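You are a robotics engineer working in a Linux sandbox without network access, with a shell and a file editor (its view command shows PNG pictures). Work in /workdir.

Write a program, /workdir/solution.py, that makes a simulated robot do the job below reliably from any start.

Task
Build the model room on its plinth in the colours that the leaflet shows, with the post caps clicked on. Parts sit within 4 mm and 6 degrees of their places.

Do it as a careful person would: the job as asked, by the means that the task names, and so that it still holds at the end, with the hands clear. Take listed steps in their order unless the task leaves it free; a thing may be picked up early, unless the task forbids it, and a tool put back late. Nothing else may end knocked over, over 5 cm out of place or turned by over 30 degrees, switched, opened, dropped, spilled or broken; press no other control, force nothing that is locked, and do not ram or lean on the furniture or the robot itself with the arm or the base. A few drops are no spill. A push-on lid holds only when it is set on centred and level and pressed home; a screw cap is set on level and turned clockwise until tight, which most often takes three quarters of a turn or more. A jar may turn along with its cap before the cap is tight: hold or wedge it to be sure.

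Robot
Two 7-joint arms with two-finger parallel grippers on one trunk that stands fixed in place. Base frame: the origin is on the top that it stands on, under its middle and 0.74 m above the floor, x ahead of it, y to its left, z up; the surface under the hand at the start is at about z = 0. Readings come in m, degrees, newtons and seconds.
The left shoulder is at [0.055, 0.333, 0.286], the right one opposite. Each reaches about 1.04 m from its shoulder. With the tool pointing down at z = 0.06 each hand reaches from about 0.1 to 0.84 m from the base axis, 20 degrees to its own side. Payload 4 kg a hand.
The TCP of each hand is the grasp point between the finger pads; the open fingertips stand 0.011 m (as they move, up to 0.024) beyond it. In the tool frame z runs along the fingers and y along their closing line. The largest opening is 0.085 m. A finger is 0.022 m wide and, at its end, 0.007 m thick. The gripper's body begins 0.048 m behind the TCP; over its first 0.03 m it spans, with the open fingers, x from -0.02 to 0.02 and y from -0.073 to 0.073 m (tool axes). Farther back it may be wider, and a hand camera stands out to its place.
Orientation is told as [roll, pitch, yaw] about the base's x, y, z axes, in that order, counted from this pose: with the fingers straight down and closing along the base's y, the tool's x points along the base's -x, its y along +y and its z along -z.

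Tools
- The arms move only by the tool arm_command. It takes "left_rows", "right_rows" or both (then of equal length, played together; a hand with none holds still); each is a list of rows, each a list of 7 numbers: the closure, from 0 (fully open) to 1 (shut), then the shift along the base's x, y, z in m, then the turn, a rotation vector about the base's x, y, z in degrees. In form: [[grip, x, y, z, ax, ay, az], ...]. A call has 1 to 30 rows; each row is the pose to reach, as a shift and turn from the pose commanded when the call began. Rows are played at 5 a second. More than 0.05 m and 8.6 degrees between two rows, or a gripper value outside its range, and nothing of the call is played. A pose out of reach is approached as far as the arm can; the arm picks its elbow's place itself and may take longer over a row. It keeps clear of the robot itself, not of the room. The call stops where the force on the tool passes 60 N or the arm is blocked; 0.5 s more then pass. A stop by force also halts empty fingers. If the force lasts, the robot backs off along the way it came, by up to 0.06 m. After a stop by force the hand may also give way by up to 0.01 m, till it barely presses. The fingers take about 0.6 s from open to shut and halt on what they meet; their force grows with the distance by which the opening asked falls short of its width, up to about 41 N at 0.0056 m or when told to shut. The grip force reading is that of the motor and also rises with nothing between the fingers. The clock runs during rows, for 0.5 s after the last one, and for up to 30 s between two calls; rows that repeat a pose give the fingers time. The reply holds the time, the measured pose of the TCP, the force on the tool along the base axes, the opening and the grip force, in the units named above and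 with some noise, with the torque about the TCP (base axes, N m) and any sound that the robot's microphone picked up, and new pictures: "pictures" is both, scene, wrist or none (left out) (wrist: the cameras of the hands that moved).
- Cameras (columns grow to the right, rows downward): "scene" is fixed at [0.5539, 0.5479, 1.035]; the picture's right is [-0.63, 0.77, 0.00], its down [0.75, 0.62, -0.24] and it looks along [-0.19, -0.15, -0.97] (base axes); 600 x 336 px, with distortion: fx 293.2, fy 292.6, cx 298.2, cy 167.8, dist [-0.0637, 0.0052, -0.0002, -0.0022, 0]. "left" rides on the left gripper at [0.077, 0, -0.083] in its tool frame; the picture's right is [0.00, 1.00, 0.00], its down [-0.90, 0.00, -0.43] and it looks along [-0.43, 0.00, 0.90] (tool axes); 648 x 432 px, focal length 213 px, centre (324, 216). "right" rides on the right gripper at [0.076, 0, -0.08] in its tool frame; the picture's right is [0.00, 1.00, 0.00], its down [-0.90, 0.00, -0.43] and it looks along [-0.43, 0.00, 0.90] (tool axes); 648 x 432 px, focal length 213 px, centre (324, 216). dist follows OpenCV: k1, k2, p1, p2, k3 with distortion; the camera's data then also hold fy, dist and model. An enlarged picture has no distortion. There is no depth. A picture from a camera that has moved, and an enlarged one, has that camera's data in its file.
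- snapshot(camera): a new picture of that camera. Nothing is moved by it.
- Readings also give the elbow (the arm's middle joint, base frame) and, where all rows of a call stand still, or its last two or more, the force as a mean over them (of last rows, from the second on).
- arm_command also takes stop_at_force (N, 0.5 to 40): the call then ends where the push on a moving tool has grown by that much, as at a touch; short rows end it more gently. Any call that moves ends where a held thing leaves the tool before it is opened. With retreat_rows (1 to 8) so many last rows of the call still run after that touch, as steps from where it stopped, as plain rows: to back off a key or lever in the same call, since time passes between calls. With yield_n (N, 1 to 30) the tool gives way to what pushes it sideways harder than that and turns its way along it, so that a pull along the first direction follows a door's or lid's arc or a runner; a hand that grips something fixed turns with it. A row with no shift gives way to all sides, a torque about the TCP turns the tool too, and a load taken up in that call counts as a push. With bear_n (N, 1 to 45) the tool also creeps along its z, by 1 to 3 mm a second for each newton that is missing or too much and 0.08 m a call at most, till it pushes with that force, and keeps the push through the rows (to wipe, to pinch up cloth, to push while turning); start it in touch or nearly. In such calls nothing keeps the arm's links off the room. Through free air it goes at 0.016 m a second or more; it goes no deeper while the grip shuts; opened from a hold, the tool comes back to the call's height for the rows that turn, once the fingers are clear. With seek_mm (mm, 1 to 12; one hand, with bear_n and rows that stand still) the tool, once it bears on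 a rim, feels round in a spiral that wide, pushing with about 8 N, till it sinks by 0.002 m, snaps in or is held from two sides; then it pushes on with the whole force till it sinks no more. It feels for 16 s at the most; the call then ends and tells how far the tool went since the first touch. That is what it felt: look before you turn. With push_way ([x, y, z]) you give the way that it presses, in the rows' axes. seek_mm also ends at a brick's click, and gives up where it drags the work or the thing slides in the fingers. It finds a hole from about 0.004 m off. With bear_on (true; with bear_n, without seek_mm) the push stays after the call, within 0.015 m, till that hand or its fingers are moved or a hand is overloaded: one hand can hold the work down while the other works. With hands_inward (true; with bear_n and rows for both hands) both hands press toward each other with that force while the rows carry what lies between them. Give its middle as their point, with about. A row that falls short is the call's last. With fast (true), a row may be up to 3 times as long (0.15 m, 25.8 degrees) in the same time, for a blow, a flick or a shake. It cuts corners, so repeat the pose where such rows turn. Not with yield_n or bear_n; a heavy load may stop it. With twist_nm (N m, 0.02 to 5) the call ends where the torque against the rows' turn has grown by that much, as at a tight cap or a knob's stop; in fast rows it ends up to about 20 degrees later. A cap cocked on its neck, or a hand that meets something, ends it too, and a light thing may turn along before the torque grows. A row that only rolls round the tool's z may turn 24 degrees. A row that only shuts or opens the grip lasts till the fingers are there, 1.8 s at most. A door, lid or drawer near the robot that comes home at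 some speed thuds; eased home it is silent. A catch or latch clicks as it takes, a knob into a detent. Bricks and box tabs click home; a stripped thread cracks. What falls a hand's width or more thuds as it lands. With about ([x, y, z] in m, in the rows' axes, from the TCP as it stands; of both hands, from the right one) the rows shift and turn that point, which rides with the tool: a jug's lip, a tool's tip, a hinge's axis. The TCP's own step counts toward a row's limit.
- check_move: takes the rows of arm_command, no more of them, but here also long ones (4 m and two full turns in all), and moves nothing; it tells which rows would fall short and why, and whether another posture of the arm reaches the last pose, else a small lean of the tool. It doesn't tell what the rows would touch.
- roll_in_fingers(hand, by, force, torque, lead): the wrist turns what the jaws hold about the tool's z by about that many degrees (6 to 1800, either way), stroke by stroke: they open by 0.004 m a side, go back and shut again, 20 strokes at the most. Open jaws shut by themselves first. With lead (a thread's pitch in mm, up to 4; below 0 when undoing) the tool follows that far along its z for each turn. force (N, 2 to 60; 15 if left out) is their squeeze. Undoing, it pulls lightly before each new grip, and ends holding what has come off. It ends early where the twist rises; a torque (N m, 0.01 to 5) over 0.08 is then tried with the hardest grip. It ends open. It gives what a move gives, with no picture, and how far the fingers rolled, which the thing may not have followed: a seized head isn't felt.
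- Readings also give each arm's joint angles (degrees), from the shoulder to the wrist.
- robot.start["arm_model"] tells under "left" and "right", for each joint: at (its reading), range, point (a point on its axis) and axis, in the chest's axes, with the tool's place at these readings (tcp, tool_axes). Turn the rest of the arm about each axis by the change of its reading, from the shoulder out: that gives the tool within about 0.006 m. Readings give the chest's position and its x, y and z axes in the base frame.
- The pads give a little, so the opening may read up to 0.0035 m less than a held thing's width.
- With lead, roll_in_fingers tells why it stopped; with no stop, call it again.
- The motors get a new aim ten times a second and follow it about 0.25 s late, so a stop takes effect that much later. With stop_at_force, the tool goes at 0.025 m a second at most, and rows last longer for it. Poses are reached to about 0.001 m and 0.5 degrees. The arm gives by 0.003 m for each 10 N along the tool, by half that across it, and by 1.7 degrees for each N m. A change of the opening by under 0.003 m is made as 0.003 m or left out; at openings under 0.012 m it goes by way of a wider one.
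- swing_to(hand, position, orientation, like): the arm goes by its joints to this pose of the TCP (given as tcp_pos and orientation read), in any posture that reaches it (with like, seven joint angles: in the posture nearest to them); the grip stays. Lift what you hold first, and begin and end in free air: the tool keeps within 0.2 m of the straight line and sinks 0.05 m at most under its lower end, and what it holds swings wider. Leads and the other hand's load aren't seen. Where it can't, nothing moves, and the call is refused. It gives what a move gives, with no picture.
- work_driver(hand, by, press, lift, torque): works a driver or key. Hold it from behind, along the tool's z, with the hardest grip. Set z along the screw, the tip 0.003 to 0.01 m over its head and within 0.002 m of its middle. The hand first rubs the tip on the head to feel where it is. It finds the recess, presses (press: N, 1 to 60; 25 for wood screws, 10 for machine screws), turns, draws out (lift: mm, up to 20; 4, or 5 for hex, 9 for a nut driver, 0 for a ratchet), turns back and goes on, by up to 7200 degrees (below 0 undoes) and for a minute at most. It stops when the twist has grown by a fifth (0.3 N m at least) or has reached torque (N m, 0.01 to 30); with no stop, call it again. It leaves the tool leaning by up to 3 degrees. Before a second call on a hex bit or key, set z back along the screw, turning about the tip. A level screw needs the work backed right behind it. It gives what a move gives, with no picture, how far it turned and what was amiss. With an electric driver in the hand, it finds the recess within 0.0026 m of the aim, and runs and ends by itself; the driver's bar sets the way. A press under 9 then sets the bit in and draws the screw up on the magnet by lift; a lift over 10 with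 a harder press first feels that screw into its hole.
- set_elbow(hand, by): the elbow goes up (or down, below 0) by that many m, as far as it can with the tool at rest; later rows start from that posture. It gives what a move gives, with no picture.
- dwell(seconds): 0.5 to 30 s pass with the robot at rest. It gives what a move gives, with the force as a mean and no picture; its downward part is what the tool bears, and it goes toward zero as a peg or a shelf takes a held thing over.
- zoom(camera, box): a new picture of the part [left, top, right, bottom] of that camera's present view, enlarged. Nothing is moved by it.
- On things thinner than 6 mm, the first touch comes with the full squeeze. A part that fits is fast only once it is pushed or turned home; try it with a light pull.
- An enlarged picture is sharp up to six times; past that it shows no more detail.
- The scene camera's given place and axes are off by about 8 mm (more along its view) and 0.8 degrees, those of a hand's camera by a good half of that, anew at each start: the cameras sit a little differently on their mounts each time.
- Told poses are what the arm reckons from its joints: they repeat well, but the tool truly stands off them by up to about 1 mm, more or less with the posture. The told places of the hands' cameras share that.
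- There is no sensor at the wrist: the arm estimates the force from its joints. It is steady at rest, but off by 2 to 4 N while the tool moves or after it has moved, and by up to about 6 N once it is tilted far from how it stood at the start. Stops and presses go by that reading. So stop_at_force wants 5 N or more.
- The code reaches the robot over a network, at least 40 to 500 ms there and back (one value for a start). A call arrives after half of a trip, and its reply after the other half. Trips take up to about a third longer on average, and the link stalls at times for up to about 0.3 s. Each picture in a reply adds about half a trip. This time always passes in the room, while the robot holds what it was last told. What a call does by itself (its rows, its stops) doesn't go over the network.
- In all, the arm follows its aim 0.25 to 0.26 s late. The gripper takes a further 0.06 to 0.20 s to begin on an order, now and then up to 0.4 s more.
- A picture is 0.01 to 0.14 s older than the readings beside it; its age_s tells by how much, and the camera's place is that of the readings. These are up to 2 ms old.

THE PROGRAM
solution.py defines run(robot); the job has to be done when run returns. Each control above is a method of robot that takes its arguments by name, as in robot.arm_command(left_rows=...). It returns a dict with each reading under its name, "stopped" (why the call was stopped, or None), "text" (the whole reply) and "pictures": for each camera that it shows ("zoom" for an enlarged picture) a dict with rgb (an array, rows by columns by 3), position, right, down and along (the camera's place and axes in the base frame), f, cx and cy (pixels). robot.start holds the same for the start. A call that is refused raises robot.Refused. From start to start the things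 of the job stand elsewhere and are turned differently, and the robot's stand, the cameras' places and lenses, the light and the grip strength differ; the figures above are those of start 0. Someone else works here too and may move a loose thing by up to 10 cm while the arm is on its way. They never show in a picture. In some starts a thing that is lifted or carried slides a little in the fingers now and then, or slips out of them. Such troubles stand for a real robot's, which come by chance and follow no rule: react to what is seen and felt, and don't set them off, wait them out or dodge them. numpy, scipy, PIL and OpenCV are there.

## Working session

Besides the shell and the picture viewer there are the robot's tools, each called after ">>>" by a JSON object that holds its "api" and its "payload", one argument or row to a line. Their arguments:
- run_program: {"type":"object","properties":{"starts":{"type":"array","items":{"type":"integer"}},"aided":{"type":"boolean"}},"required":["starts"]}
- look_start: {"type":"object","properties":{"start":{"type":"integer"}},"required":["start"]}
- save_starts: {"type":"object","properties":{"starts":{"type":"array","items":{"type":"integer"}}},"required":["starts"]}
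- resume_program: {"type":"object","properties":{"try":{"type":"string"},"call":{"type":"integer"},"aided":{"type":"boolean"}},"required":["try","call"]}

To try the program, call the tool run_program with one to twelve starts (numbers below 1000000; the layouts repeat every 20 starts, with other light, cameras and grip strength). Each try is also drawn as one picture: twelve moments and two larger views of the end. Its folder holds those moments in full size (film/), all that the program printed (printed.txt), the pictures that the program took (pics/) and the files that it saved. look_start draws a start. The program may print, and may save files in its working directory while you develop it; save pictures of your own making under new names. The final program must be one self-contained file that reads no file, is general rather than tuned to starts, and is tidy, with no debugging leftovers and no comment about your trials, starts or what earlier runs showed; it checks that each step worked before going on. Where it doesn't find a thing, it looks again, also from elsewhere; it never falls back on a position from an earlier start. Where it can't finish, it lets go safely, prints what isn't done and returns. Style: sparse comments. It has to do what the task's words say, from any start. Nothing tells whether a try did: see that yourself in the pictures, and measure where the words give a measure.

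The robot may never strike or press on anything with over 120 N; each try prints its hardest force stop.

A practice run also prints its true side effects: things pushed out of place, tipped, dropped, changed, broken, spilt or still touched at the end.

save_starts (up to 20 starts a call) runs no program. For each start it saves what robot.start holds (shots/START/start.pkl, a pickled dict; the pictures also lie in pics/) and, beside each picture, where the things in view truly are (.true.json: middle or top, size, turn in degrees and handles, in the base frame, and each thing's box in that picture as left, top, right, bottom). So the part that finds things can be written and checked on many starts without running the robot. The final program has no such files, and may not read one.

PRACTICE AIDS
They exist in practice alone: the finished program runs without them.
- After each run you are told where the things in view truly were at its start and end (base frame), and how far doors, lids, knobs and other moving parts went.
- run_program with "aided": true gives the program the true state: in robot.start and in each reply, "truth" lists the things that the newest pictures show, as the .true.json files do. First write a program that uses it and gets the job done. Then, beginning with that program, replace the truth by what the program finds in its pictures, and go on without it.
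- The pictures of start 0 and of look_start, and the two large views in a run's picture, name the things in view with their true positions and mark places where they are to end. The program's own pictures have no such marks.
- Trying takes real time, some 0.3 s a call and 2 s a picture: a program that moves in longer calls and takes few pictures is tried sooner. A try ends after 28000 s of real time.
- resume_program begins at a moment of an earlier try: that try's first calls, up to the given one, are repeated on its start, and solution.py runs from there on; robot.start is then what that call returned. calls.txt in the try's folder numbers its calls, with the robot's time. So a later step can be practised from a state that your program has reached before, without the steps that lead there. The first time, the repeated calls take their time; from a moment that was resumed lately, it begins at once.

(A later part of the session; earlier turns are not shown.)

```bash
cd /workdir && cat dev/src/p1_geometry.py dev/src/p2_parts.py
```

```text
"""Builds the model room: posts, dado panels, dado rails, walls and post caps, in the leaflet's order."""
import functools
import itertools

import cv2
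import numpy as np
from scipy import ndimage
from scipy.spatial import cKDTree
from scipy.spatial.transform import Rotation

MM = 1e-3
X, Y, Z = np.eye(3)
DOWN = np.diag([-1.0, 1.0, -1.0])


class Trouble(Exception):
    """A step did not work; the caller may look again and retry."""


class Dropped(Trouble):
    """The part is no longer between the fingers."""


# ---------------------------------------------------------------- geometry

def unit(v):
    return v / (np.linalg.norm(v, axis=-1, keepdims=True) + 1e-12)


def turn(axis, degrees):
    return Rotation.from_rotvec(np.radians(degrees) * unit(np.asarray(axis, float))).as_matrix()


def rotvec(R):
    return np.degrees(Rotation.from_matrix(R).as_rotvec())


def angle(a, b):
    return np.degrees(np.arccos(np.clip(unit(a) @ unit(b), -1, 1)))


def wrap(degrees):
    return (degrees + 180) % 360 - 180


def heading(v):
    return np.degrees(np.arctan2(v[1], v[0]))


def bearing(degrees):
    return turn(Z, degrees) @ X


def swing(a, b):
    """The shortest rotation that takes direction a to b."""
    axis = np.cross(a, b)
    if np.linalg.norm(axis) < 1e-9:
        axis = np.cross(a, X if abs(a[0]) < 0.9 else Y)
    return turn(axis, angle(a, b))


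def frame(p=(0, 0, 0), R=None):
    T = np.eye(4)
    T[:3, 3] = p
    if R is not None:
        T[:3, :3] = R
    return T


def axes(y, z):
    z = unit(z)
    y = unit(y - (y @ z) * z)
    return np.column_stack([np.cross(y, z), y, z])


def inv(T):
    return frame(-T[:3, :3].T @ T[:3, 3], T[:3, :3].T)


def apply(T, points):
    return points @ T[:3, :3].T + T[:3, 3]


def shifted(T, d):
    return frame(T[:3, 3] + d, T[:3, :3])


def turned(T, R, about):
    return frame(about + R @ (T[:3, 3] - about), R @ T[:3, :3])


def gap(A, B):
    return np.linalg.norm(A[:3, 3] - B[:3, 3]), np.linalg.norm(rotvec(A[:3, :3] @ B[:3, :3].T))


def blend(A, B, t):
    v = rotvec(B[:3, :3] @ A[:3, :3].T)
    return frame(A[:3, 3] + t * (B[:3, 3] - A[:3, 3]), turn(v, t * np.linalg.norm(v)) @ A[:3, :3])


def steps(A, B, length, degrees=8.2):
    n = max(1, int(np.ceil(max(np.divide(gap(A, B), (length, degrees))) - 1e-6)))
    return [blend(A, B, (i + 1) / n) for i in range(n)]


def tool_down(yaw, pitch=0.0):
    """Tool axes; a positive pitch lifts the camera."""
    return turn(Z, yaw) @ turn(Y, pitch) @ DOWN


CORNERS = np.array(list(itertools.product((-1.0, 1.0), repeat=3)))


class Boxes:
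    """Oriented boxes, for clearance and for lines of sight."""

    def __init__(self, centre=(), half=(), R=None):
        self.centre = np.reshape(centre, (-1, 3)).astype(float)
        self.half = np.reshape(half, (-1, 3)).astype(float)
        self.R = np.tile(np.eye(3), (len(self.half), 1, 1)) if R is None else np.reshape(R, (-1, 3, 3))

    @staticmethod
    def spans(*rows):
        """Each row is x0, x1, y0, y1, z0, z1 in mm."""
        a = np.array(rows, float).reshape(-1, 3, 2) * MM
        return Boxes(a.mean(2), np.abs(a[:, :, 1] - a[:, :, 0]) / 2)

    @staticmethod
    def bar(a, b, wide, thick):
        a, b = np.array(a, float) * MM, np.array(b, float) * MM
        return Boxes((a + b) / 2, (wide * MM / 2, thick * MM / 2, np.linalg.norm(b - a) / 2), swing(Z, b - a))

    def __add__(self, other):
        return Boxes(np.vstack([self.centre, other.centre]), np.vstack([self.half, other.half]),
                     np.vstack([self.R, other.R]))

    def at(self, T):
        return Boxes(apply(T, self.centre), self.half, T[:3, :3] @ self.R)

    def grown(self, by):
        return Boxes(self.centre, self.half + by, self.R)

    def near(self, point, radius):
        keep = self.distances(point[None])[:, 0] < radius
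        return Boxes(self.centre[keep], self.half[keep], self.R[keep])

    def corners(self):
        return (CORNERS * self.half[:, None]) @ self.R.transpose(0, 2, 1) + self.centre[:, None]

    def local(self, points):
        return points[None] @ self.R - self.centre[:, None] @ self.R

    def distances(self, points):
        q = np.abs(self.local(points)) - self.half[:, None]
        out = np.maximum(q, 0)
        deepest = np.maximum(np.maximum(q[..., 0], q[..., 1]), q[..., 2])
        return np.sqrt(np.einsum('ijk,ijk->ij', out, out)) + np.minimum(deepest, 0)

    def distance(self, points):
        return self.distances(points).min(0, initial=1.0)

    def hides(self, eye, points, reach=1.0):
        """Whether the ray from the eye meets a box before it is reach times as far as the point."""
        start = self.local(eye[None])
        way = (points - eye)[None] @ self.R + 1e-12
        a, b = (-self.half[:, None] - start) / way, (self.half[:, None] - start) / way
        low, high = np.minimum(a, b), np.maximum(a, b)
        enter = np.maximum(np.maximum(low[..., 0], low[..., 1]), low[..., 2])
        leave = np.minimum(np.minimum(high[..., 0], high[..., 1]), high[..., 2])
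        return ((enter < leave) & (enter < reach) & (leave > 0)).any(0)

    def skin(self, step):
        out = [np.zeros((0, 3))]
        for centre, half, R in zip(self.centre, self.half, self.R):
            ticks = [np.linspace(-1, 1, int(np.ceil(2 * h / step)) + 1) for h in half]
            grid = np.stack(np.meshgrid(*ticks), -1).reshape(-1, 3)
            out.append((grid[np.abs(grid).max(1) > 0.999] * half) @ R.T + centre)
        return np.vstack(out)


# ---------------------------------------------------------------- the kit and the hand (sizes in mm)

OUTLINE, CREASE, MARK, SMOOTH, DETAIL = range(5)


def edge(a, b, face1, face2, sort, step=3.0):
    """Samples along an edge: point, tangent, the normals of its two faces and its sort."""
    a, b = np.array(a, float), np.array(b, float)
    n = max(1, round(np.linalg.norm(b - a) / step))
    return [np.r_[(a + (b - a) * (i + 0.5) / n) * MM, unit(b - a), face1, face2, sort] for i in range(n)]


def prism(outline, z0, z1, sort=OUTLINE, step=3.0):
    """Edges of an upright prism over an anticlockwise outline."""
    rows, points = [], [np.r_[p, 0.0] for p in outline]
    for a, b, c in zip(points, points[1:] + points[:1], points[2:] + points[:2]):
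        side, following = unit(np.cross(b - a, Z)), unit(np.cross(c - b, Z))
        fine = step if np.linalg.norm(b - a) > 30 else 1.5
        rows += edge(a + z1 * Z, b + z1 * Z, side, Z, sort, fine) + edge(a + z0 * Z, b + z0 * Z, side, -Z, sort, fine)
        if np.cross(side, following)[2] > 0:
            rows += edge(b + z0 * Z, b + z1 * Z, side, following, sort, step if z1 - z0 > 30 else 2.0)
    return rows


def lathe(profile, sort=OUTLINE, n=48):
    """Edges of a turned body; the profile lists (radius, height) from the bottom up."""
    profile = np.array(profile, float)
    normals = [np.array([0.0, -1.0])] + [unit(np.array([b[1] - a[1], a[0] - b[0]])) for a, b in zip(profile, profile[1:])]
    normals.append(np.array([0.0, 1.0]))
    rows = []
    for k in range(n):
        before, here, middle, after = (turn(Z, 360 * (k + d) / n) for d in (-0.5, 0, 0.5, 1))
        for i, (r, z) in enumerate(profile):
            below, above = (np.array([m[0], 0, m[1]]) for m in normals[i:i + 2])
            p = np.array([r, 0, z])
            rows += edge(here @ p, after @ p, middle @ below, middle @ above, sort, 99)
            if i + 1 < len(profile):
                q = np.array([profile[i + 1, 0], 0, profile[i + 1, 1]])
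                rows += edge(here @ p, here @ q, before @ above, middle @ above, SMOOTH if sort == OUTLINE else -1, 2.0)
    return [r for r in rows if r[12] >= 0]


def rectangle(x0, x1, y0, y1):
    return [(x0, y0), (x1, y0), (x1, y1), (x0, y1)]


def patch(outline, z, step):
    """The border of a flat patch that is not of the part's colour."""
    rows, points = [], [np.r_[p, z] for p in outline]
    for a, b in zip(points, points[1:] + points[:1]):
        rows += edge(a, b, -unit(np.cross(b - a, Z)), Z, MARK, step)
    return rows


class Shape:
    def __init__(self, kind, colour, size, boxes, edges, flips):
        self.kind, self.colour, self.size, self.boxes = kind, colour, np.array(size) * MM, boxes
        self.edges = np.array(edges)
        self.flips = [frame(R=R) for R in flips]
        self.skin = boxes.skin(6 * MM)


def panel_shape(kind, colour, height):
    h = height / 2
    return Shape(kind, colour, (130, 6, height), Boxes.spans((-65, 65, -3, 3, -h, h)),
                 prism(rectangle(-65, 65, -3, 3), -h, h), [np.eye(3), turn(Z, 180)])


def post_shape():
    side = [(11, -11), (11, -3.5), (6, -3.5), (6, 3.5), (11, 3.5)]
    section = [tuple((turn(Z, 90 * k) @ np.r_[p, 0])[:2]) for k in range(4) for p in side]
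    bars = [(3.5 * i, 11 * i, 3.5 * j, 11 * j, -64, 63) for i in (-1, 1) for j in (-1, 1)]
    boxes = Boxes.spans(*bars, (-6, 6, -6, 6, -64, 63), (-3.2, 3.2, -3.2, 3.2, 63, 72), (-6.7, 6.7, -6.7, 6.7, -80, -64))
    edges = prism(section, -64, 63, step=5.0) + lathe([(4, 64), (4, 71), (3, 72)], DETAIL, 24)
    edges += prism(rectangle(-6.7, 6.7, -6.7, 6.7), -79.5, -64, DETAIL)
    return Shape('post', 'white', (22, 22, 128), boxes, edges, [turn(Z, 90 * k) for k in range(4)])


def rail_shape():
    end = [(60, -6), (60, -3), (65, -3), (65, 3), (60, 3), (60, 6)]
    return Shape('rail', 'white', (130, 12, 14), Boxes.spans((-60, 60, -6, 6, -7, 7), (-65, 65, -3, 3, -7, 7)),
                 prism(end + [(-x, -y) for x, y in end], -7, 7), [np.eye(3), turn(Z, 180), turn(X, 180), turn(Y, 180)])


def cap_shape():
    boxes = sum((Boxes.spans((-11.5, 11.5, -3.1, 3.1, -8.5, 4)).at(frame(R=turn(Z, a))) for a in range(0, 180, 30)),
                Boxes.spans((-3, 3, -3, 3, 4, 8)))
    edges = lathe([(11.2, -8.5), (12, -7.7), (12, 3.7), (5, 7.7), (1.5, 8.5)])
    return Shape('cap', 'gold', (24, 24, 17), boxes, edges, [turn(Z, a) for a in range(0, 360, 15)])


def plinth_shape():
    edges = prism(rectangle(-95, 95, -95, 95), 0, 22, step=5.0) + patch(rectangle(-61, 87, -87, 61), 22, 5.0)
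    for x, y in SOCKETS:
        edges += patch(rectangle(x - 7, x + 7, y - 7, y + 7), 22, 2.0)
    return Shape('plinth', 'white', (190, 190, 22), Boxes.spans((-95, 95, -95, 95, 0, 22)), edges, [np.eye(3)])


SOCKETS = [(-72, 72), (72, 72), (-72, -72)]
DECK, POST_TOP = 22 * MM, 150 * MM
PLINTH, POST, RAIL, CAP = plinth_shape(), post_shape(), rail_shape(), cap_shape()
BLUE, GREEN = panel_shape('dado', 'blue', 42), panel_shape('dado', 'green', 42)
PINK, YELLOW, GREY = (panel_shape('wall', colour, 68) for colour in ('pink', 'yellow', 'grey'))
PARTS = [POST, RAIL, CAP, BLUE, GREEN, PINK, YELLOW, GREY]


def left_wall(z):
    return frame(np.array([-72, 0, z]) * MM, turn(Z, 90))


def right_wall(z):
    return frame(np.array([0, 72, z]) * MM)


# The leaflet's steps: what goes where, in the plinth's frame.
STEPS = ([(f'post {i + 1}', POST, frame(np.array([x, y, 86]) * MM)) for i, (x, y) in enumerate(SOCKETS)]
         + [('blue dado panel', BLUE, left_wall(43)), ('green dado panel', GREEN, right_wall(43)),
            ('left dado rail', RAIL, left_wall(71)), ('right dado rail', RAIL, right_wall(71)),
            ('pink clock wall', PINK, left_wall(112)), ('yellow window wall', YELLOW, right_wall(112))]
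         + [(f'post cap {i + 1}', CAP, frame(np.array([x, y, 158.5]) * MM)) for i, (x, y) in enumerate(SOCKETS)])

WIDE_OPEN = 0.085


def fingertip(opening):
    """How far the fingertips stand beyond the TCP."""
    return 0.024 + 0.0572 * (np.sqrt(1 - (opening / 0.1144 - 0.096) ** 2) - 0.995)


def finger_boxes(opening):
    w, tip = opening / 2 / MM, fingertip(opening) / MM
    boxes = Boxes()
    for s in (-1, 1):
        boxes += Boxes.spans((-11, 11, s * w, s * (w + 7), tip - 37.5, tip),
                             (-9, 9, s * (w + 7), s * (w + 13), tip - 42, tip - 6))
    return boxes


def palm_boxes(opening):
    w, tip = opening / 2 / MM, fingertip(opening) / MM
    boxes = Boxes.spans((-20, 20, -22, 22, -68, -48), (-20, 20, -42, 42, -95, -68))
    for s in (-1, 1):
        knuckle = (0, s * (58 + w * 0.24), -68 - w * 0.5)
        boxes += Boxes.spans((-14, 14, s * w, s * (w + 28), tip - 55, tip - 40))
        boxes += Boxes.bar((0, s * (w + 6), tip - 54), (0, s * 13, -88), 38, 13)
        boxes += Boxes.bar((0, s * (w + 24), tip - 44), knuckle, 28, 13)
    return boxes


def wrist_boxes():
    drums = Boxes.spans((-37, 37, -16, 16, -200, -92), (-43, 43, -18, 18, -355, -200))
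    boxes = Boxes.spans((-59, -34, -19, 19, -127, -84), (36, 80, -46, 46, -172, -138), (34, 70, -6, 6, -126, -100))
    return sum((drums.at(frame(R=turn(Z, a))) for a in range(0, 180, 45)), boxes)


CAMERA_HOUSING = Boxes.spans((-16, 16, -14, 14, -30, 0))
```

```bash
cd /workdir && cat dev/src/p3_vision.py
```

```text
# ---------------------------------------------------------------- pictures

def told_pose(picture):
    U, _, V = np.linalg.svd(np.column_stack([picture[k] for k in ('right', 'down', 'along')]))
    return frame(picture['position'], U @ V)


class Camera:
    """A camera, with what has been learnt of its true place and its colour cast."""

    def __init__(self, picture, tool=np.eye(4)):
        self.mount = inv(tool) @ told_pose(picture)
        self.f, self.centre = picture['f'], np.array([picture['cx'], picture['cy']])
        self.size = np.array(picture['rgb'].shape[1::-1])
        self.error, self.balance = np.eye(4), np.ones(3, np.float32)

    def frame_box(self, tool, points):
        """The part of the picture, at most six times enlarged, that holds the points."""
        q = apply(inv(tool @ self.mount @ self.error), points)
        pixels = np.clip(self.centre + self.f * q[:, :2] / np.maximum(q[:, 2:], 0.01), 0, self.size)
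        low, high = pixels.min(0), pixels.max(0)
        size = 6 * np.ceil(np.clip(((high - low) / self.size).max(), 1 / 6, 1) * self.size[0] / 6) * self.size / self.size[0]
        corner = np.clip((low + high - size) / 2, 0, self.size - size).astype(int)
        return [int(v) for v in (*corner, *np.round(corner + size))]


def ramp(v, zero, one):
    return np.clip((v - zero) / (one - zero), 0, 1)


def sample(image, pixels):
    at = pixels.astype(np.float32).reshape(-1, 1, 2)
    parts = [cv2.remap(image, at[i:i + 30000], None, cv2.INTER_LINEAR, borderMode=cv2.BORDER_REPLICATE)
             for i in range(0, len(at), 30000)]
    return np.concatenate(parts or [np.zeros((0, 1) + image.shape[2:])]).reshape(pixels.shape[:-1] + image.shape[2:])


class View:
    def __init__(self, picture, camera, hand=None):
        self.camera, self.hand = camera, hand or Boxes()
        self.told, self.rgb = told_pose(picture), np.asarray(picture['rgb'])
        self.f = np.array([picture['f'], picture.get('fy', picture['f'])])
        self.centre = np.array([picture['cx'], picture['cy']]) - 0.5
        self.size = np.array(self.rgb.shape[1::-1])
        self.lens = list(picture['dist']) if picture.get('dist') is not None else None
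        self.maps = {}

    @property
    def pose(self):
        return self.told @ self.camera.error

    @property
    def eye(self):
        return self.pose[:3, 3]

    def project(self, points, margin=1):
        """The pixels of the points, and whether they lie in the picture."""
        q = apply(inv(self.pose), points)
        flat = q[..., :2] / np.maximum(q[..., 2:], 1e-3)
        inside = q[..., 2] > 0.02
        if self.lens:
            r2 = (flat ** 2).sum(-1, keepdims=True)
            inside &= r2[..., 0] < 2.5
            flat = flat * (1 + self.lens[0] * r2 + self.lens[1] * r2 ** 2)
        pixels = self.centre + self.f * flat
        return pixels, inside & np.all((pixels >= margin) & (pixels <= self.size - 1 - margin), -1)

    def smooth(self):
        if 'rgb' not in self.maps:
            rgb = cv2.GaussianBlur(self.rgb.astype(np.float32), (0, 0), 0.8) * self.camera.balance
            red = rgb[..., 0][tint(rgb, 'wood') > 0.5]
            exposure = np.clip(np.percentile(red, 70) / 170, 0.7, 1.3) if len(red) > 5000 else 1
            self.maps['rgb'] = rgb / np.float32(exposure)
        return self.maps['rgb']

    def tint(self, colour):
        """How much each pixel looks like that colour, from 0 to 1."""
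        if colour not in self.maps:
            self.maps[colour] = tint(self.smooth(), colour).astype(np.float32)
        return self.maps[colour]

    def cover(self, boxes):
        """The pixels that the boxes cover."""
        mask = np.zeros(self.rgb.shape[:2], np.uint8)
        for corners in boxes.corners():
            pixels = np.clip(self.project(corners)[0], -1e4, 1e4)
            if (apply(inv(self.pose), corners)[:, 2] > 0).all():
                cv2.fillConvexPoly(mask, cv2.convexHull(pixels.round().astype(np.int32)), 1)
        return mask > 0


# Lowest and highest hue, their tolerance, lowest and highest saturation.
HUES = {'pink': (-12, 12, 9, 0.21, 0.55), 'green': (105, 158, 16, 0.21, 0.6), 'blue': (208, 238, 9, 0.34, 0.8),
        'grey': (205, 235, 12, 0.14, 0.24), 'wood': (24, 40, 4, 0.24, 0.6), 'table': (33.5, 40, 2, 0.2, 0.52),
        'tray': (24, 31.8, 2, 0.3, 0.65)}


def tint(rgb, colour):
    hue, saturation, value = cv2.split(cv2.cvtColor(rgb, cv2.COLOR_RGB2HSV))
    hue = (hue + 60) % 360 - 60

    def band(low, high, soft):
        return ramp(hue, low - soft, low) * ramp(hue, high + soft, high)

    if colour == 'white':
        warmth = (rgb[..., 0] - rgb[..., 2]) / (value + 1)
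        pale = ramp(saturation + 0.001 * np.minimum(value, 190), 0.385, 0.305)
        return pale * ramp(value + 600 * np.clip(warmth, -0.1, 0.13), 115, 150)
    if colour in ('gold', 'yellow'):
        rich = ramp(saturation + 0.03 * (hue - 30), 0.68, 0.82) * ramp(value, 30, 55)
        shine = np.maximum(ramp(saturation, 0.3, 0.42), ramp(value, 190, 220) * (colour == 'gold'))
        return rich * shine * band(27 if colour == 'gold' else 40, 60, 5)
    low, high, soft, faint, strong = HUES[colour]
    return (band(low, high, soft) * ramp(saturation, faint - 0.08, faint) * ramp(saturation, strong + 0.08, strong)
            * ramp(value, 14, 26))


def share_seen(views, colour, points, screens):
    """For each point, the share of the views that see it in which it has the colour."""
    yes, seen = np.zeros((2, len(points)))
    for view in views:
        pixels, inside = view.project(points)
        clear = inside * sample((~view.cover(screens + view.hand.grown(2 * MM))).astype(np.float32), pixels)
        yes, seen = yes + clear * sample(view.tint(colour), pixels), seen + clear
    return yes / (seen + 0.05)


def balance_on_plinth(views, plinth):
    points = apply(plinth, np.array([p for t in range(-55, 56, 5) for p in ((t, 78, 22), (-78, t, 22))]) * MM)
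    seen = [sample(view.rgb, pixels[inside]) for view in views for pixels, inside in [view.project(points)]]
    white = np.median(np.vstack(seen), 0)
    views[0].camera.balance = (white.mean() / white).astype(np.float32)
    for view in views:
        view.maps.clear()


# ---------------------------------------------------------------- fitting a shape to pictures

def visible_edges(shape, pose, view, screens):
    """Edge samples in sight: own point, pixel, outward normal, gain per metre of shift, and whether the colour ends."""
    eye = apply(inv(pose), view.eye)
    point, tangent, face1, face2, sort = np.split(shape.edges, [3, 6, 9, 12], 1)
    sort, sight = sort[:, 0], unit(eye - point)
    lit1, lit2 = (sight * face1).sum(1), (sight * face2).sum(1)
    rim = (lit1 > 0) != (lit2 > 0)
    keep = np.where(sort == MARK, lit2 > 0.2, rim | ((sort != SMOOTH) & (np.minimum(lit1, lit2) > 0.1)))
    keep &= np.abs((sight * tangent).sum(1)) < 0.95
    keep &= view.project(apply(pose, point), 4)[1]
    point, tangent, sight, sort, rim = point[keep], tangent[keep], sight[keep], sort[keep], rim[keep]
    across = unit(np.cross(tangent, sight))
    outward = np.where((sort == MARK)[:, None], face1[keep], face1[keep] + face2[keep])
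    across *= np.where((across * outward).sum(1) < 0, -1, 1)[:, None]
    body, others = shape.boxes.grown(-0.4 * MM), (screens + view.hand.grown(1.5 * MM)).at(inv(pose))
    keep = ~body.hides(eye, point) & ~others.hides(eye, point + 1.5 * MM * sight)
    ends = (sort == MARK) | (rim & (sort != DETAIL) & ~body.hides(eye, point + 1.5 * MM * across, np.inf))
    point, tangent, across, ends = point[keep], tangent[keep], across[keep], ends[keep]
    pixel, ahead, beside = (view.project(apply(pose, point + 1e-4 * d))[0] for d in (0 * tangent, tangent, across))
    normal = unit((ahead - pixel)[:, ::-1] * (1, -1))
    gain = ((beside - pixel) * normal).sum(1) / 1e-4
    return point, across, pixel, normal * np.sign(gain)[:, None], np.abs(gain), ends


def match_edges(shape, pose, view, screens, reach):
    """For each edge sample in sight, how far off the picture's best edge lies and how good it is."""
    point, across, pixel, normal, gain, ends = visible_edges(shape, pose, view, screens)
    steps = np.arange(-15, 16)
    stride = np.maximum(reach * gain / 11, 0.5)
    line = pixel[:, None] + (stride[:, None] * steps)[..., None] * normal[:, None]
    rgb, like = sample(view.smooth(), line), sample(view.tint(shape.colour), line)
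    slope = np.linalg.norm(rgb[:, 2:] - rgb[:, :-2], axis=2)[:, 2:-2] / np.minimum(2 * stride, 3)[:, None]
    slope /= rgb.mean(2)[:, 3:-3] + 60
    inner = (like[:, :-6] + like[:, 1:-5]) / 2
    outer = (like[:, 6:] + like[:, 5:-1]) / 2
    offsets = stride[:, None] * steps[3:-3]
    merit = slope / (slope + 0.08) * np.where(ends[:, None], 0.25 + 0.75 * np.clip(inner - outer, -0.2, 1), 0.5 * np.maximum(inner, outer) + 0.1)
    peak = np.zeros_like(merit, bool)
    peak[:, 1:-1] = (slope[:, 1:-1] >= slope[:, :-2]) & (slope[:, 1:-1] > slope[:, 2:])
    nearness = np.exp(-0.5 * (offsets / np.maximum(0.7 * reach * gain, 1.5)[:, None]) ** 2)
    best = np.clip((merit * peak * nearness).argmax(1), 1, merit.shape[1] - 2)
    rows = np.arange(len(best))
    before, here, after = (slope[rows, best + k] for k in (-1, 0, 1))
    shift = offsets[rows, best] + stride * np.clip(0.5 * (before - after) / (before - 2 * here + after - 1e-9), -0.5, 0.5)
    return point, across, shift / gain, (merit * peak)[rows, best].clip(0), np.hypot(0.25 * MM, 0.5 / gain), ends


def fill(shape, pose, views, screens):
    """The share of the shape, where it is in sight, that has its colour."""
    points, likes = apply(pose, shape.skin[::3] * 0.9), []
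    for view in views:
        pixels, inside = view.project(points)
        likes.append(sample(view.tint(shape.colour), pixels[inside & ~(screens + view.hand).hides(view.eye, points)]))
    return np.concatenate(likes).sum() / (sum(map(len, likes)) + 2)


def twist(T):
    return np.r_[T[:3, 3], np.radians(rotvec(T[:3, :3]))]


def untwist(v):
    return frame(v[:3], Rotation.from_rotvec(v[3:]).as_matrix())


def leeway(shift, degrees):
    """How far a pose may be off, along and about its own axes."""
    return np.r_[np.broadcast_to(shift, 3) * MM, np.radians(np.broadcast_to(degrees, 3))]


class Fit:
    """A shape's pose as the edges in the views show it; with a camera, that camera's error is found as well."""

    def __init__(self, shape, guess, views, spread, screens=None, reach=(10, 7, 5, 3, 2, 1.2, 1.2), camera=None, start=None):
        self.shape, self.pose, screens = shape, guess if start is None else start, screens or Boxes()
        spread = np.r_[spread, leeway(6, 0.8) if camera else np.full(6, 1e-7)]
        for r in reach:
            found = [match_edges(shape, self.pose, view, screens, r * MM) for view in views]
            point, across, shift, merit, noise, ends = map(np.concatenate, zip(*found))
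            J = np.zeros((len(point), 12))
            J[:, :6] = np.hstack([across, np.cross(point, across)])
            if camera:
                J[:, 6:] = np.vstack([self.camera_rows(view, *f[:2]) for view, f in zip(views, found)])
            off = np.r_[twist(inv(guess) @ self.pose), twist(camera.error) if camera else np.zeros(6)]
            step = np.zeros(12)
            for scale in (1, 0.6, 0.35, 0.25):
                miss = (shift - J @ step) / np.maximum(scale * r * MM, 1.3 * noise)
                weight = merit * np.where(ends, 1, 0.5) / (1 + miss ** 2) ** 2 / (4 * noise ** 2 + (0.5 * r * MM) ** 2)
                H = J.T @ (J * weight[:, None]) + np.diag(spread ** -2)
                step = np.linalg.solve(H, J.T @ (weight * shift) - off / spread ** 2)
            self.pose = self.pose @ untwist(step[:6])
            if camera:
                camera.error = camera.error @ untwist(step[6:])
        hit = ramp(merit, 0.04, 0.25) * np.exp(-0.5 * ((shift - J @ step) / (2 * noise)) ** 2)
        self.count = int(ends.sum())
        self.score = hit[ends].sum() / (self.count + 5)
        self.creases = hit[~ends].sum() / ((~ends).sum() + 5)
        self.fill = fill(shape, self.pose, views, screens)
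        self.quality = (self.score + 0.3 * self.creases) * ramp(self.fill, 0.15, 0.6)
        self.doubt = np.sqrt(np.diag(np.linalg.inv(H))[:6])

    def camera_rows(self, view, point, across):
        T = inv(view.pose) @ self.pose
        q, g = apply(T, point), across @ T[:3, :3].T
        return -np.hstack([g, np.cross(q, g)])


# ---------------------------------------------------------------- finding the plinth

def plinth_pattern(yaw, cell):
    ticks = np.arange(-0.145, 0.1451, cell / 2)
    x, y = np.moveaxis(np.stack(np.meshgrid(ticks, ticks, indexing='ij'), -1) @ turn(Z, yaw)[:2, :2] / MM, -1, 0)
    white = (np.maximum(abs(x), abs(y)) < 95) & (np.maximum(abs(x - 13), abs(y + 13)) > 74)
    for sx, sy in SOCKETS:
        white &= np.maximum(abs(x - sx), abs(y - sy)) > 7
    near = np.maximum(abs(x), abs(y)) < 112
    pattern = cv2.GaussianBlur(white.astype(np.float32), (0, 0), 1.5)[::2, ::2]
    return pattern, near[::2, ::2].astype(np.float32)


def plinth_guesses(view, cell=0.005):
    """Poses where the view shows a white border round a wooden floor, with how well, best first."""
    xs, ys = np.arange(-0.1, 0.9, cell), np.arange(-1.0, 1.0, cell)
    grid = np.stack(np.meshgrid(xs, ys, [DECK], indexing='ij'), -1)[:, :, 0]
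    pixels, inside = view.project(grid)
    seen = (inside & ~view.hand.hides(view.eye, grid.reshape(-1, 3)).reshape(inside.shape)).astype(np.float32)
    rgb = sample(view.smooth(), pixels) + 10
    pale = (rgb.min(-1) / rgb.max(-1) * ramp(rgb.min(-1), 50, 130)).astype(np.float32) * seen
    best, best_yaw = 0, 0
    for yaw in range(0, 360, 6):
        pattern, near = plinth_pattern(yaw, cell)
        n, p, pp, a, aa, ap = (cv2.filter2D(image, -1, kernel * near, borderType=cv2.BORDER_CONSTANT) for image, kernel in (
            (seen, 1), (seen, pattern), (seen, pattern ** 2), (pale, 1), (pale ** 2, 1), (pale, pattern)))
        n = np.maximum(n, 1)
        match = (ap - a * p / n) / np.sqrt((np.maximum(aa - a * a / n, 0) + 0.002 * n) * (np.maximum(pp - p * p / n, 0) + 1))
        match *= np.sqrt(n / near.sum())
        best, best_yaw = np.maximum(best, match), np.where(match > best, yaw, best_yaw)
    peaks = np.argwhere((best == ndimage.maximum_filter(best, 21)) & (best > 0.4))
    return sorted(((float(best[i, j]), frame((xs[i], ys[j], 0), turn(Z, best_yaw[i, j]))) for i, j in peaks), key=lambda g: -g[0])


# ---------------------------------------------------------------- finding the parts

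VOXEL = 4 * MM


class Hull:
    """For each colour, how far the views agree that a cell over the table has it."""

    def __init__(self, views, colours, centre, radius, known):
        ticks = [np.arange(c - radius, c + radius, VOXEL) for c in centre[:2]] + [np.arange(VOXEL / 2, 0.18, VOXEL)]
        self.grid = np.stack(np.meshgrid(*ticks, indexing='ij'), -1).astype(np.float32)
        self.seen = np.zeros(self.grid.shape[:3], np.float32)
        self.yes = {colour: self.seen.copy() for colour in colours}
        for view in views:
            T = inv(view.pose).astype(np.float32)
            q = self.grid.reshape(len(self.grid), -1, 3) @ T[:3, :3].T + T[:3, 3]
            pixels = (view.centre + view.f * q[..., :2] / np.maximum(q[..., 2:], 1e-4)).astype(np.float32)
            clear = ~view.cover(view.hand.grown(3 * MM) + known.grown(1.5 * MM))
            for total, image in [(self.seen, np.float32(1))] + [(self.yes[c], view.tint(c)) for c in colours]:
                total += cv2.remap(clear * image, pixels, None, cv2.INTER_LINEAR).reshape(total.shape)

    def cells(self, colour):
        lead = self.yes[colour] - 0.8 * (self.seen - self.yes[colour])
        return self.grid[(lead > 0.9) & (lead > 0.72 * ndimage.maximum_filter(lead, 9))].astype(float)

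    def bars(self):
        """Middles and directions of white bars as long as a post or a rail, best first."""
        share = ndimage.gaussian_filter((self.yes['white'] / (self.seen + 0.5)) ** 2, 0.6)
        bulk = ndimage.uniform_filter(share, (13, 13, 5))
        index = np.argwhere((share > 0.3) & (share - bulk > 0.1) & (share > 0.8 * ndimage.maximum_filter(share, 3)))
        share = np.pad(share, 26)
        strides = np.array(share.strides) // share.itemsize
        start, best, best_way = (index + 26) @ strides, np.zeros(len(index)), np.zeros((len(index), 3))

        def mean(offsets, power=1.0):
            steps = np.round(offsets / VOXEL).astype(int) @ strides
            return np.mean([share.flat[start + k] ** power for k in steps], 0) ** (1 / power)

        for tilt in range(0, 91, 10):
            for yaw in np.linspace(0, 360, max(1, int(40 * np.sin(np.radians(tilt)))), endpoint=False):
                u, v, way = (turn(Z, yaw) @ turn(Y, tilt)).T
                line = np.linspace(-0.052, 0.052, 9)[:, None] * way
                flank = np.maximum(*(mean(np.vstack([line[::2] + 0.024 * w, line[::2] - 0.024 * w])) for w in (u, v)))
                merit = mean(line, 0.5) - flank - 0.3 * mean(np.outer((-0.088, -0.076, 0.076, 0.088), way))
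                best_way[merit > best], best = way, np.maximum(merit, best)
        found, points = [], self.grid[tuple(index.T)].astype(float)
        while len(found) < 12 and best.max(initial=0) > 0.12:
            middle, way = points[best.argmax()], best_way[best.argmax()]
            found.append((middle, way))
            along = np.clip((points - middle) @ way, -0.065, 0.065)
            best[np.linalg.norm(points - middle - along[:, None] * way, axis=1) < 0.022] = 0
        return found


def clusters(points, link):
    if not len(points):
        return []
    index = np.round((points - points.min(0)) / VOXEL).astype(int)
    filled = np.zeros(index.max(0) + 1, bool)
    filled[tuple(index.T)] = True
    labels = ndimage.label(ndimage.maximum_filter(filled, link), np.ones((3, 3, 3)))[0][tuple(index.T)]
    return sorted((points[labels == k] for k in np.unique(labels)), key=len, reverse=True)


def main_axes(points):
    return np.linalg.svd(points - points.mean(0), full_matrices=False)[2]


def bar_guesses(shape, middle, way):
    if shape is RAIL:
        R = axes(np.cross(Z, way), np.cross(way, np.cross(Z, way)))
        return [frame(middle, R @ turn(X, roll)) for roll in (0, 90)] if abs(way[2]) < 0.8 else []
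    if abs(way[2]) > 0.9:
        return [frame(np.r_[middle[:2], 0.088], turn(Z, yaw)) for yaw in (0, 30, 60)]
    return [frame(middle, axes(np.cross(Z, way), sign * way)) for sign in (1, -1)]


def panel_guesses(shape, cloud):
    along, across, _ = main_axes(cloud)
    if not 0.07 < np.ptp(cloud @ along) < 0.19:
        return []
    guesses, level = [], unit(along * (1, 1, 0))
    for x, z in ((level, Z), (along, across), (along, -across), (level, np.cross(Z, level))):
        R = axes(np.cross(z, x), z)
        low, middle, high = np.percentile(cloud @ R, (2, 50, 98), axis=0)
        upright = z[2] > 0.5
        if z[2] > -0.5:
            height = high[2] - shape.size[2] / 2 if upright else (low[2] + high[2]) / 2
            guesses.append(frame(R @ ((low[0] + high[0]) / 2, middle[1], height), R))
    return guesses


def cap_guesses(middle):
    leaning = [turn(bearing(a), tilt) for tilt, step in ((30, 90), (90, 60), (145, 90)) for a in range(0, 360, step)]
    return [frame(middle, R) for R in [np.eye(3)] + leaning]


def candidates(hull, shapes):
    """For each thing that may be one of these parts, the shapes and poses that it may have."""
    found = []
    white = [shape for shape in shapes if shape.colour == 'white']
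    if white:
        found += [[(shape, T) for shape in white for T in bar_guesses(shape, *bar)] for bar in hull.bars()]
    for shape in shapes:
        if shape is CAP:
            clouds = [c for c in clusters(hull.cells('gold'), 1) if len(c) > 8 and np.ptp(c[:, :2], axis=0).max() < 0.07]
            found += [[(CAP, frame(np.maximum(c.mean(0), (-9, -9, 0.009))))] for c in clouds[:12]]
        elif shape not in white:
            clouds = [c for c in clusters(hull.cells(shape.colour), 3)[:4] if len(c) > 30]
            found += [[(shape, T) for T in panel_guesses(shape, c)] for c in clouds]
    return [guesses for guesses in found if guesses]


def best_fit(guesses, views, screens, spread=leeway(12, 15)):
    return max((Fit(shape, T, views, spread, screens) for shape, T in guesses), key=lambda fit: fit.quality)
```

```bash
cd /workdir && cat dev/src/p4_arm.py dev/src/p5_plan.py
```

```text
# ---------------------------------------------------------------- the arms

class Link:
    """The robot with its latest readings."""

    def __init__(self, robot):
        self.robot, self.now = robot, dict(robot.start)

    def call(self, tool, **arguments):
        try:
            reply = getattr(self.robot, tool)(**arguments)
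        except self.robot.Refused as refusal:
            raise Trouble(f'{tool} was refused: {refusal}') from refusal
        if 'left_tcp_pos' in reply:
            self.now = reply
        return reply


def split_pose(R):
    """Tool axes as a lean (a rotation vector) and a yaw."""
    lean = swing(-Z, R[:, 2])
    return rotvec(lean), heading(lean.T @ R @ DOWN @ X)


def join_pose(lean, yaw):
    return turn(lean, np.linalg.norm(lean)) @ tool_down(yaw)


class Arm:
    def __init__(self, link, side):
        self.link, self.side = link, side
        start = link.robot.start
        model = start['arm_model'][side]
        joints = np.array(model['point']) + start['chest position']
        self.shoulder = np.array([*joints[0, :2], joints[1, 2]])
        self.upper, self.fore = np.linalg.norm(joints[3] - joints[1]), np.linalg.norm(joints[5] - joints[3])
        self.wrist = np.linalg.norm(np.array(model['tcp']) - model['point'][5])
        self.aim, self.settled = self.pose, 1
        self.opening, self.holding = WIDE_OPEN, False
        self.camera = Camera(start['pictures'][side], self.pose)
        self.rigid = wrist_boxes() + CAMERA_HOUSING.at(self.camera.mount)
        self.rigid_skin = self.rigid.skin(14 * MM)
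        self.skins = {}

    def reading(self, name):
        return np.array(self.link.now[f'{self.side}_{name}'], float)

    @property
    def pose(self):
        R = Rotation.from_euler('xyz', self.reading('orientation'), degrees=True).as_matrix()
        return frame(self.reading('tcp_pos'), R @ DOWN)

    @property
    def width(self):
        return float(self.reading('grip_width'))

    def front(self):
        """The fingers and the palm as they stand."""
        return (finger_boxes(self.width) + palm_boxes(self.width)).at(self.pose)

    def skin(self, opening):
        """Points on the fingers, and on the rest of the hand."""
        key = round(opening / MM)
        if key not in self.skins:
            self.skins[key] = (finger_boxes(key * MM).skin(4.5 * MM),
                               np.vstack([palm_boxes(key * MM).skin(10 * MM), self.rigid_skin]))
        return self.skins[key]

    def radius(self, p):
        return np.linalg.norm((p - self.shoulder)[:2])

    def azimuth(self, p):
        return heading(p - self.shoulder)

    def posture(self, T):
        """With the elbow up: the bend of the elbow and wrist, the last joint's angle and the elbow's place."""
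        tool = T[:3, 2]
        reach = T[:3, 3] - self.wrist * tool - self.shoulder
        d = np.linalg.norm(reach)
        bend = np.degrees(np.arccos(np.clip((d * d - self.upper ** 2 - self.fore ** 2) / (2 * self.upper * self.fore), -1, 1)))
        rise = np.arccos(np.clip((d * d + self.upper ** 2 - self.fore ** 2) / (2 * d * self.upper), -1, 1))
        hinge = unit(np.cross(Z, reach))
        elbow = self.upper * (np.cos(rise) * reach + np.sin(rise) * np.cross(reach, hinge)) / d
        forearm = unit(reach - elbow)
        axis = unit(np.cross(forearm, tool) + 0.25 * hinge)
        roll = np.degrees(np.arctan2(-axis @ T[:3, 0], -axis @ T[:3, 1]))
        return bend, angle(forearm, tool), roll, self.shoulder + elbow

    def ease(self, T):
        """Degrees left to the nearest joint limit; below 0 the pose is out of reach."""
        bend, flex, roll, _ = self.posture(T)
        return min(2 * (141.5 - bend), bend - 18, 112 - flex, 163 - abs(roll))

    def rows(self, poses):
        closure = 1.0 if self.holding else 1 - self.opening / WIDE_OPEN
        return [[float(v) for v in (closure, *(T[:3, 3] - self.aim[:3, 3]), *rotvec(T[:3, :3] @ self.aim[:3, :3].T))]
                for T in poses]

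    def line(self, goals, step=0.04):
        return [T for a, b in zip([self.aim, *goals], goals) for T in steps(a, b, step)]

    def play(self, poses, **options):
        """Plays the poses; False where the arm was stopped."""
        while poses:
            count = 30
            for i, T in enumerate(poses[:30]):
                if gap(self.aim, T)[1] > 165:
                    count = i
                    break
            batch, poses, begun = poses[:count], poses[count:], self.aim
            reply = self.link.call('arm_command', **{f'{self.side}_rows': self.rows(batch)}, pictures='none', **options)
            self.track(reply, begun, batch, 'bear_n' in options)
            if self.holding and (self.width < 3 * MM or 'left the tool' in str(reply['stopped'])):
                self.holding, self.opening = False, self.width
                raise Dropped('the part slipped out of the fingers')
            if reply['stopped']:
                return False
        return True

    def track(self, reply, begun, batch, pressing):
        """Keeps an estimate of the commanded pose, which the rows count from."""
        pose = self.pose
        if "row's line" in str(reply['stopped']):
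            along = [blend(a, b, t) for a, b in zip([begun] + batch, batch) for t in np.linspace(0, 1, 21)]
            self.aim, self.settled = min(along, key=lambda T: np.linalg.norm(T[:3, 3] - pose[:3, 3])), 1
        elif reply['stopped'] or pressing or np.any(np.greater(gap(pose, batch[-1]), (4 * MM, 2))):
            self.aim, self.settled = pose, 0
        elif np.linalg.norm(self.reading('wrist_force')) > 5.5:
            self.aim = batch[-1]
        else:
            self.settled += 1
            self.aim = blend(batch[-1], pose, max(0.25, 1 / self.settled))

    def move(self, *goals, step=0.04, **options):
        return self.play(self.line(goals, step), **options)

    def reach(self, *goals, step=0.04, **options):
        """Moves and makes sure that the hand got there."""
        if not self.move(*goals, step=step, **options) or np.any(np.greater(gap(self.pose, goals[-1]), (5 * MM, 3))):
            raise Trouble(f'the {self.side} hand did not get where it was sent')

    def feel(self, goal, force, step=0.004):
        """Moves slowly; False where it meets something first."""
        return self.move(goal, step=step, stop_at_force=force)

    def press(self, force, **options):
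        """Pushes straight down; True if something clicked."""
        self.play([self.aim] * 10, bear_n=force, push_way=[0, 0, -1], **options)
        return True

    def open(self, opening):
        if self.holding or abs(opening - self.opening) > 2 * MM:
            self.opening, self.holding = min(opening, WIDE_OPEN), False
            self.play([self.aim])

    def grip(self):
        self.opening = 0.0
        self.play([self.aim])
        self.holding = self.width > 3 * MM
        return self.width

    def route(self, start, goal, winding):
        """A straight way that keeps off the arm's own column, with the yaw wound the given way."""
        (lean0, yaw0), (lean1, yaw1) = split_pose(start[:3, :3]), split_pose(goal[:3, :3])
        twist = wrap(yaw1 - yaw0)
        twist -= winding * 360 * np.sign(twist)
        n = int(np.ceil(max(gap(start, goal)[0] / 0.036, np.hypot(twist, np.linalg.norm(lean1 - lean0)) / 7.6, 1)))
        nearest = min(self.radius(start[:3, 3]), self.radius(goal[:3, 3]), 0.27)
        poses = []
        for t in np.arange(1, n + 1) / n:
            p = start[:3, 3] + t * (goal[:3, 3] - start[:3, 3])
            p = p + bearing(self.azimuth(p)) * max(0.0, nearest - self.radius(p))
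            poses.append(frame(p, join_pose(lean0 + t * (lean1 - lean0), yaw0 + t * twist)))
        return poses

    def winding(self, start, goal):
        """0 or 1: the way round that keeps the last joint off its stop."""
        joint = self.reading('joint angles')[6] * (1 if self.side == 'left' else -1)
        first = self.posture(start)[2]
        if abs(first) > 120 and abs(joint) > 100 and gap(start, self.aim)[1] < 30 and first * joint < 0:
            first -= 360 * np.sign(first)
        ends = []
        for winding in (0, 1):
            rolls = [first] + [self.posture(T)[2] for T in self.route(start, goal, winding)[::-3][::-1]]
            ends.append(abs(np.unwrap(rolls, period=360)[-1]))
        return int(ends[1] < ends[0])

    def raise_elbow(self):
        low = self.posture(self.pose)[3][2] - self.reading('elbow')[2]
        if low > 0.05:
            self.link.call('set_elbow', hand=self.side, by=float(low))
            self.settled = 0


# ---------------------------------------------------------------- choosing how to hold a part

TRAY = 8 * MM


class Room:
    """What a hand has to keep clear of: boxes, the table, and patches of tray near the work."""

    def __init__(self, boxes, trays=()):
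        self.boxes = boxes
        self.trays = cKDTree(trays) if len(trays) else None

    def around(self, point):
        room = Room(self.boxes.near(point, 0.4))
        room.trays = self.trays
        return room

    def height(self, points):
        above = points[:, 2].copy()
        low = above < TRAY + 4 * MM
        if self.trays and low.any():
            above[low] -= TRAY * (self.trays.query(points[low, :2])[0] < 2.5 * MM)
        return above.min()

    def distance(self, points, limit=0.03):
        low, high = points.min(0) - limit, points.max(0) + limit
        extent = np.einsum('nij,nj->ni', np.abs(self.boxes.R), self.boxes.half)
        least = limit
        for i in np.flatnonzero(np.all((self.boxes.centre + extent > low) & (self.boxes.centre - extent < high), 1)):
            near = points[np.all(np.abs(points - self.boxes.centre[i]) < extent[i] + least, 1)]
            if len(near):
                least = min(least, Boxes(self.boxes.centre[i], self.boxes.half[i], self.boxes.R[i]).distance(near).min())
        return least

    def strain(self, arm, T, opening, way=Z, rises=(0, 0.02, 0.05)):
        """The cost of bringing the hand to this pose along the way; infinite where it cannot be there."""
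        ease = arm.ease(T)
        if ease < 1:
            return np.inf
        fingers, body = (apply(T, points) for points in arm.skin(opening))
        if self.height(fingers) < 1.2 * MM or body[:, 2].min() < 12 * MM:
            return np.inf
        slack = 1.0
        for rise in rises:
            slack = min(slack, 2 * (self.distance(fingers + rise * way) - 1.2 * MM), self.distance(body + rise * way) - 5 * MM)
            if slack < 0:
                return np.inf
        ease = min(ease, arm.ease(shifted(T, 0.1 * way)))
        if ease < 1:
            return np.inf
        return (2 * np.exp(-slack / (4 * MM)) + 2 * np.exp(-ease / 6) + 2 * ramp(body[:, 2].min(), 0.05, 0.012)
                + (angle(T[:3, 2], -Z) / 30) ** 2)


class Grip:
    def __init__(self, shape, R, spot, bite, width):
        self.width, self.across = width * MM, abs(R[2, 1]) > 0.5
        tip = fingertip(self.width)
        self.tool = frame(np.array(spot) * MM + (bite * MM - tip) * R[:, 2], R)
        pad = np.array([(x, self.width / 2 - 1.2 * MM, z) for x in np.arange(-10, 11, 2) * MM
                        for z in tip - np.arange(0.5, 37, 1) * MM])
        self.touch = np.count_nonzero(shape.boxes.distance(apply(self.tool, pad)) < 0)
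        self.cost = 0.0


@functools.cache
def grips(shape):
    """Ways to hold the shape, best first; its flips give the others."""
    length, thickness, height = shape.size / MM
    pitches = [p * s for p in (0, 5, 10, 15, 20, 25, 32, 40, 48, 56) for s in (1, -1)][1:]
    steep = [p * s for p in range(65, 160, 10) for s in (1, -1)]
    if shape is CAP:
        ways = itertools.product(pitches + steep, [(0, 0, -2)], (7.5, 6, 4.5, 3, 1.5, 0, -1.5))
    elif shape is POST:
        ways = itertools.product(pitches + steep[:8], [(0, 0, z) for z in (44, 20, 0)], (24, 16, 9, 5, 2))
    elif shape is RAIL:
        ways = itertools.product(pitches[:15], [(x, 0, 0) for x in (0, -15, 15, -30, 30)], (5, 3.5, 2, 0.5, -1, -2.5))
    else:
        spots = [(x, 0, height / 2 - 12) for x in (0, -12, 12, -25, 25, -45, 45)]
        ways = list(itertools.product(pitches + steep[:6], spots, (18, 11, 4) if shape.kind == 'wall' else (13, 10, 4)))
        ways += itertools.product((150, 165, 180, 195, 210), [(0, 0, 12 - height / 2)], (10, 4))
    found = [Grip(shape, tool_down(0, pitch), spot, bite, thickness) for pitch, spot, bite in ways]
    if length > 100:
        ways = itertools.product((0, 180), pitches[:11], (0, -18, 18), (9, 6, 4.5, 3, 1.6, 0.5))
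        found += [Grip(shape, turn(X, 90) @ tool_down(yaw, pitch), (x, 0, 0), bite, height) for yaw, pitch, x, bite in ways]
    for across in (False, True):
        family = [grip for grip in found if grip.across == across and grip.touch]
        for grip in family:
            share = grip.touch / max(other.touch for other in family)
            middle = grip.tool[:3, 3] + 0.012 * grip.tool[:3, 2]
            grip.cost = -3 * np.log(share) + abs(middle[0]) / 0.025 + (shape is POST) * abs(middle[2] - 0.032) / 0.04
    return sorted((grip for grip in found if grip.touch > 8), key=lambda grip: grip.cost)


def approach(T):
    """The way out from a grip: as nearly upward as the pads allow."""
    return unit(Z - T[2, 1] * T[:3, 1])


def choose_grip(arm, room, shape, pose, afterwards, shunned):
    """The cheapest (cost, pose of the part, grip, opening) for which afterwards(grip) has a finite cost too."""
    options = []
    for flip in shape.flips:
        for grip in grips(shape):
            T = pose @ flip @ grip.tool
            if T[2, 2] < -0.5 and abs(T[2, 1]) < 0.8:
                options.append((grip.cost + (np.degrees(np.arccos(min(1, -T[2, 2]))) / 30) ** 2, len(options), flip, grip, T))
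    best, later = None, {}
    for bound, _, flip, grip, T in sorted(options):
        if best and bound >= best[0]:
            break
        if later.get(grip, 0) + bound >= (best[0] if best else np.inf):
            continue
        cost, opening = min((room.strain(arm, T, opening, approach(T)) + extra, opening) for extra, opening in (
            (0, min(grip.width + 16 * MM, WIDE_OPEN)), (1, grip.width + 8 * MM)))
        if cost == np.inf or room.height(apply(T, arm.skin(grip.width)[0])) < 1.2 * MM:
            continue
        if grip not in later:
            later[grip] = afterwards(grip)
        cost += grip.cost + later[grip] + sum(3.0 for S in shunned if np.all(np.less(gap(S, T), (12 * MM, 25))))
        if cost < (best[0] if best else np.inf):
            best = cost, pose @ flip, grip, opening
    return best
```

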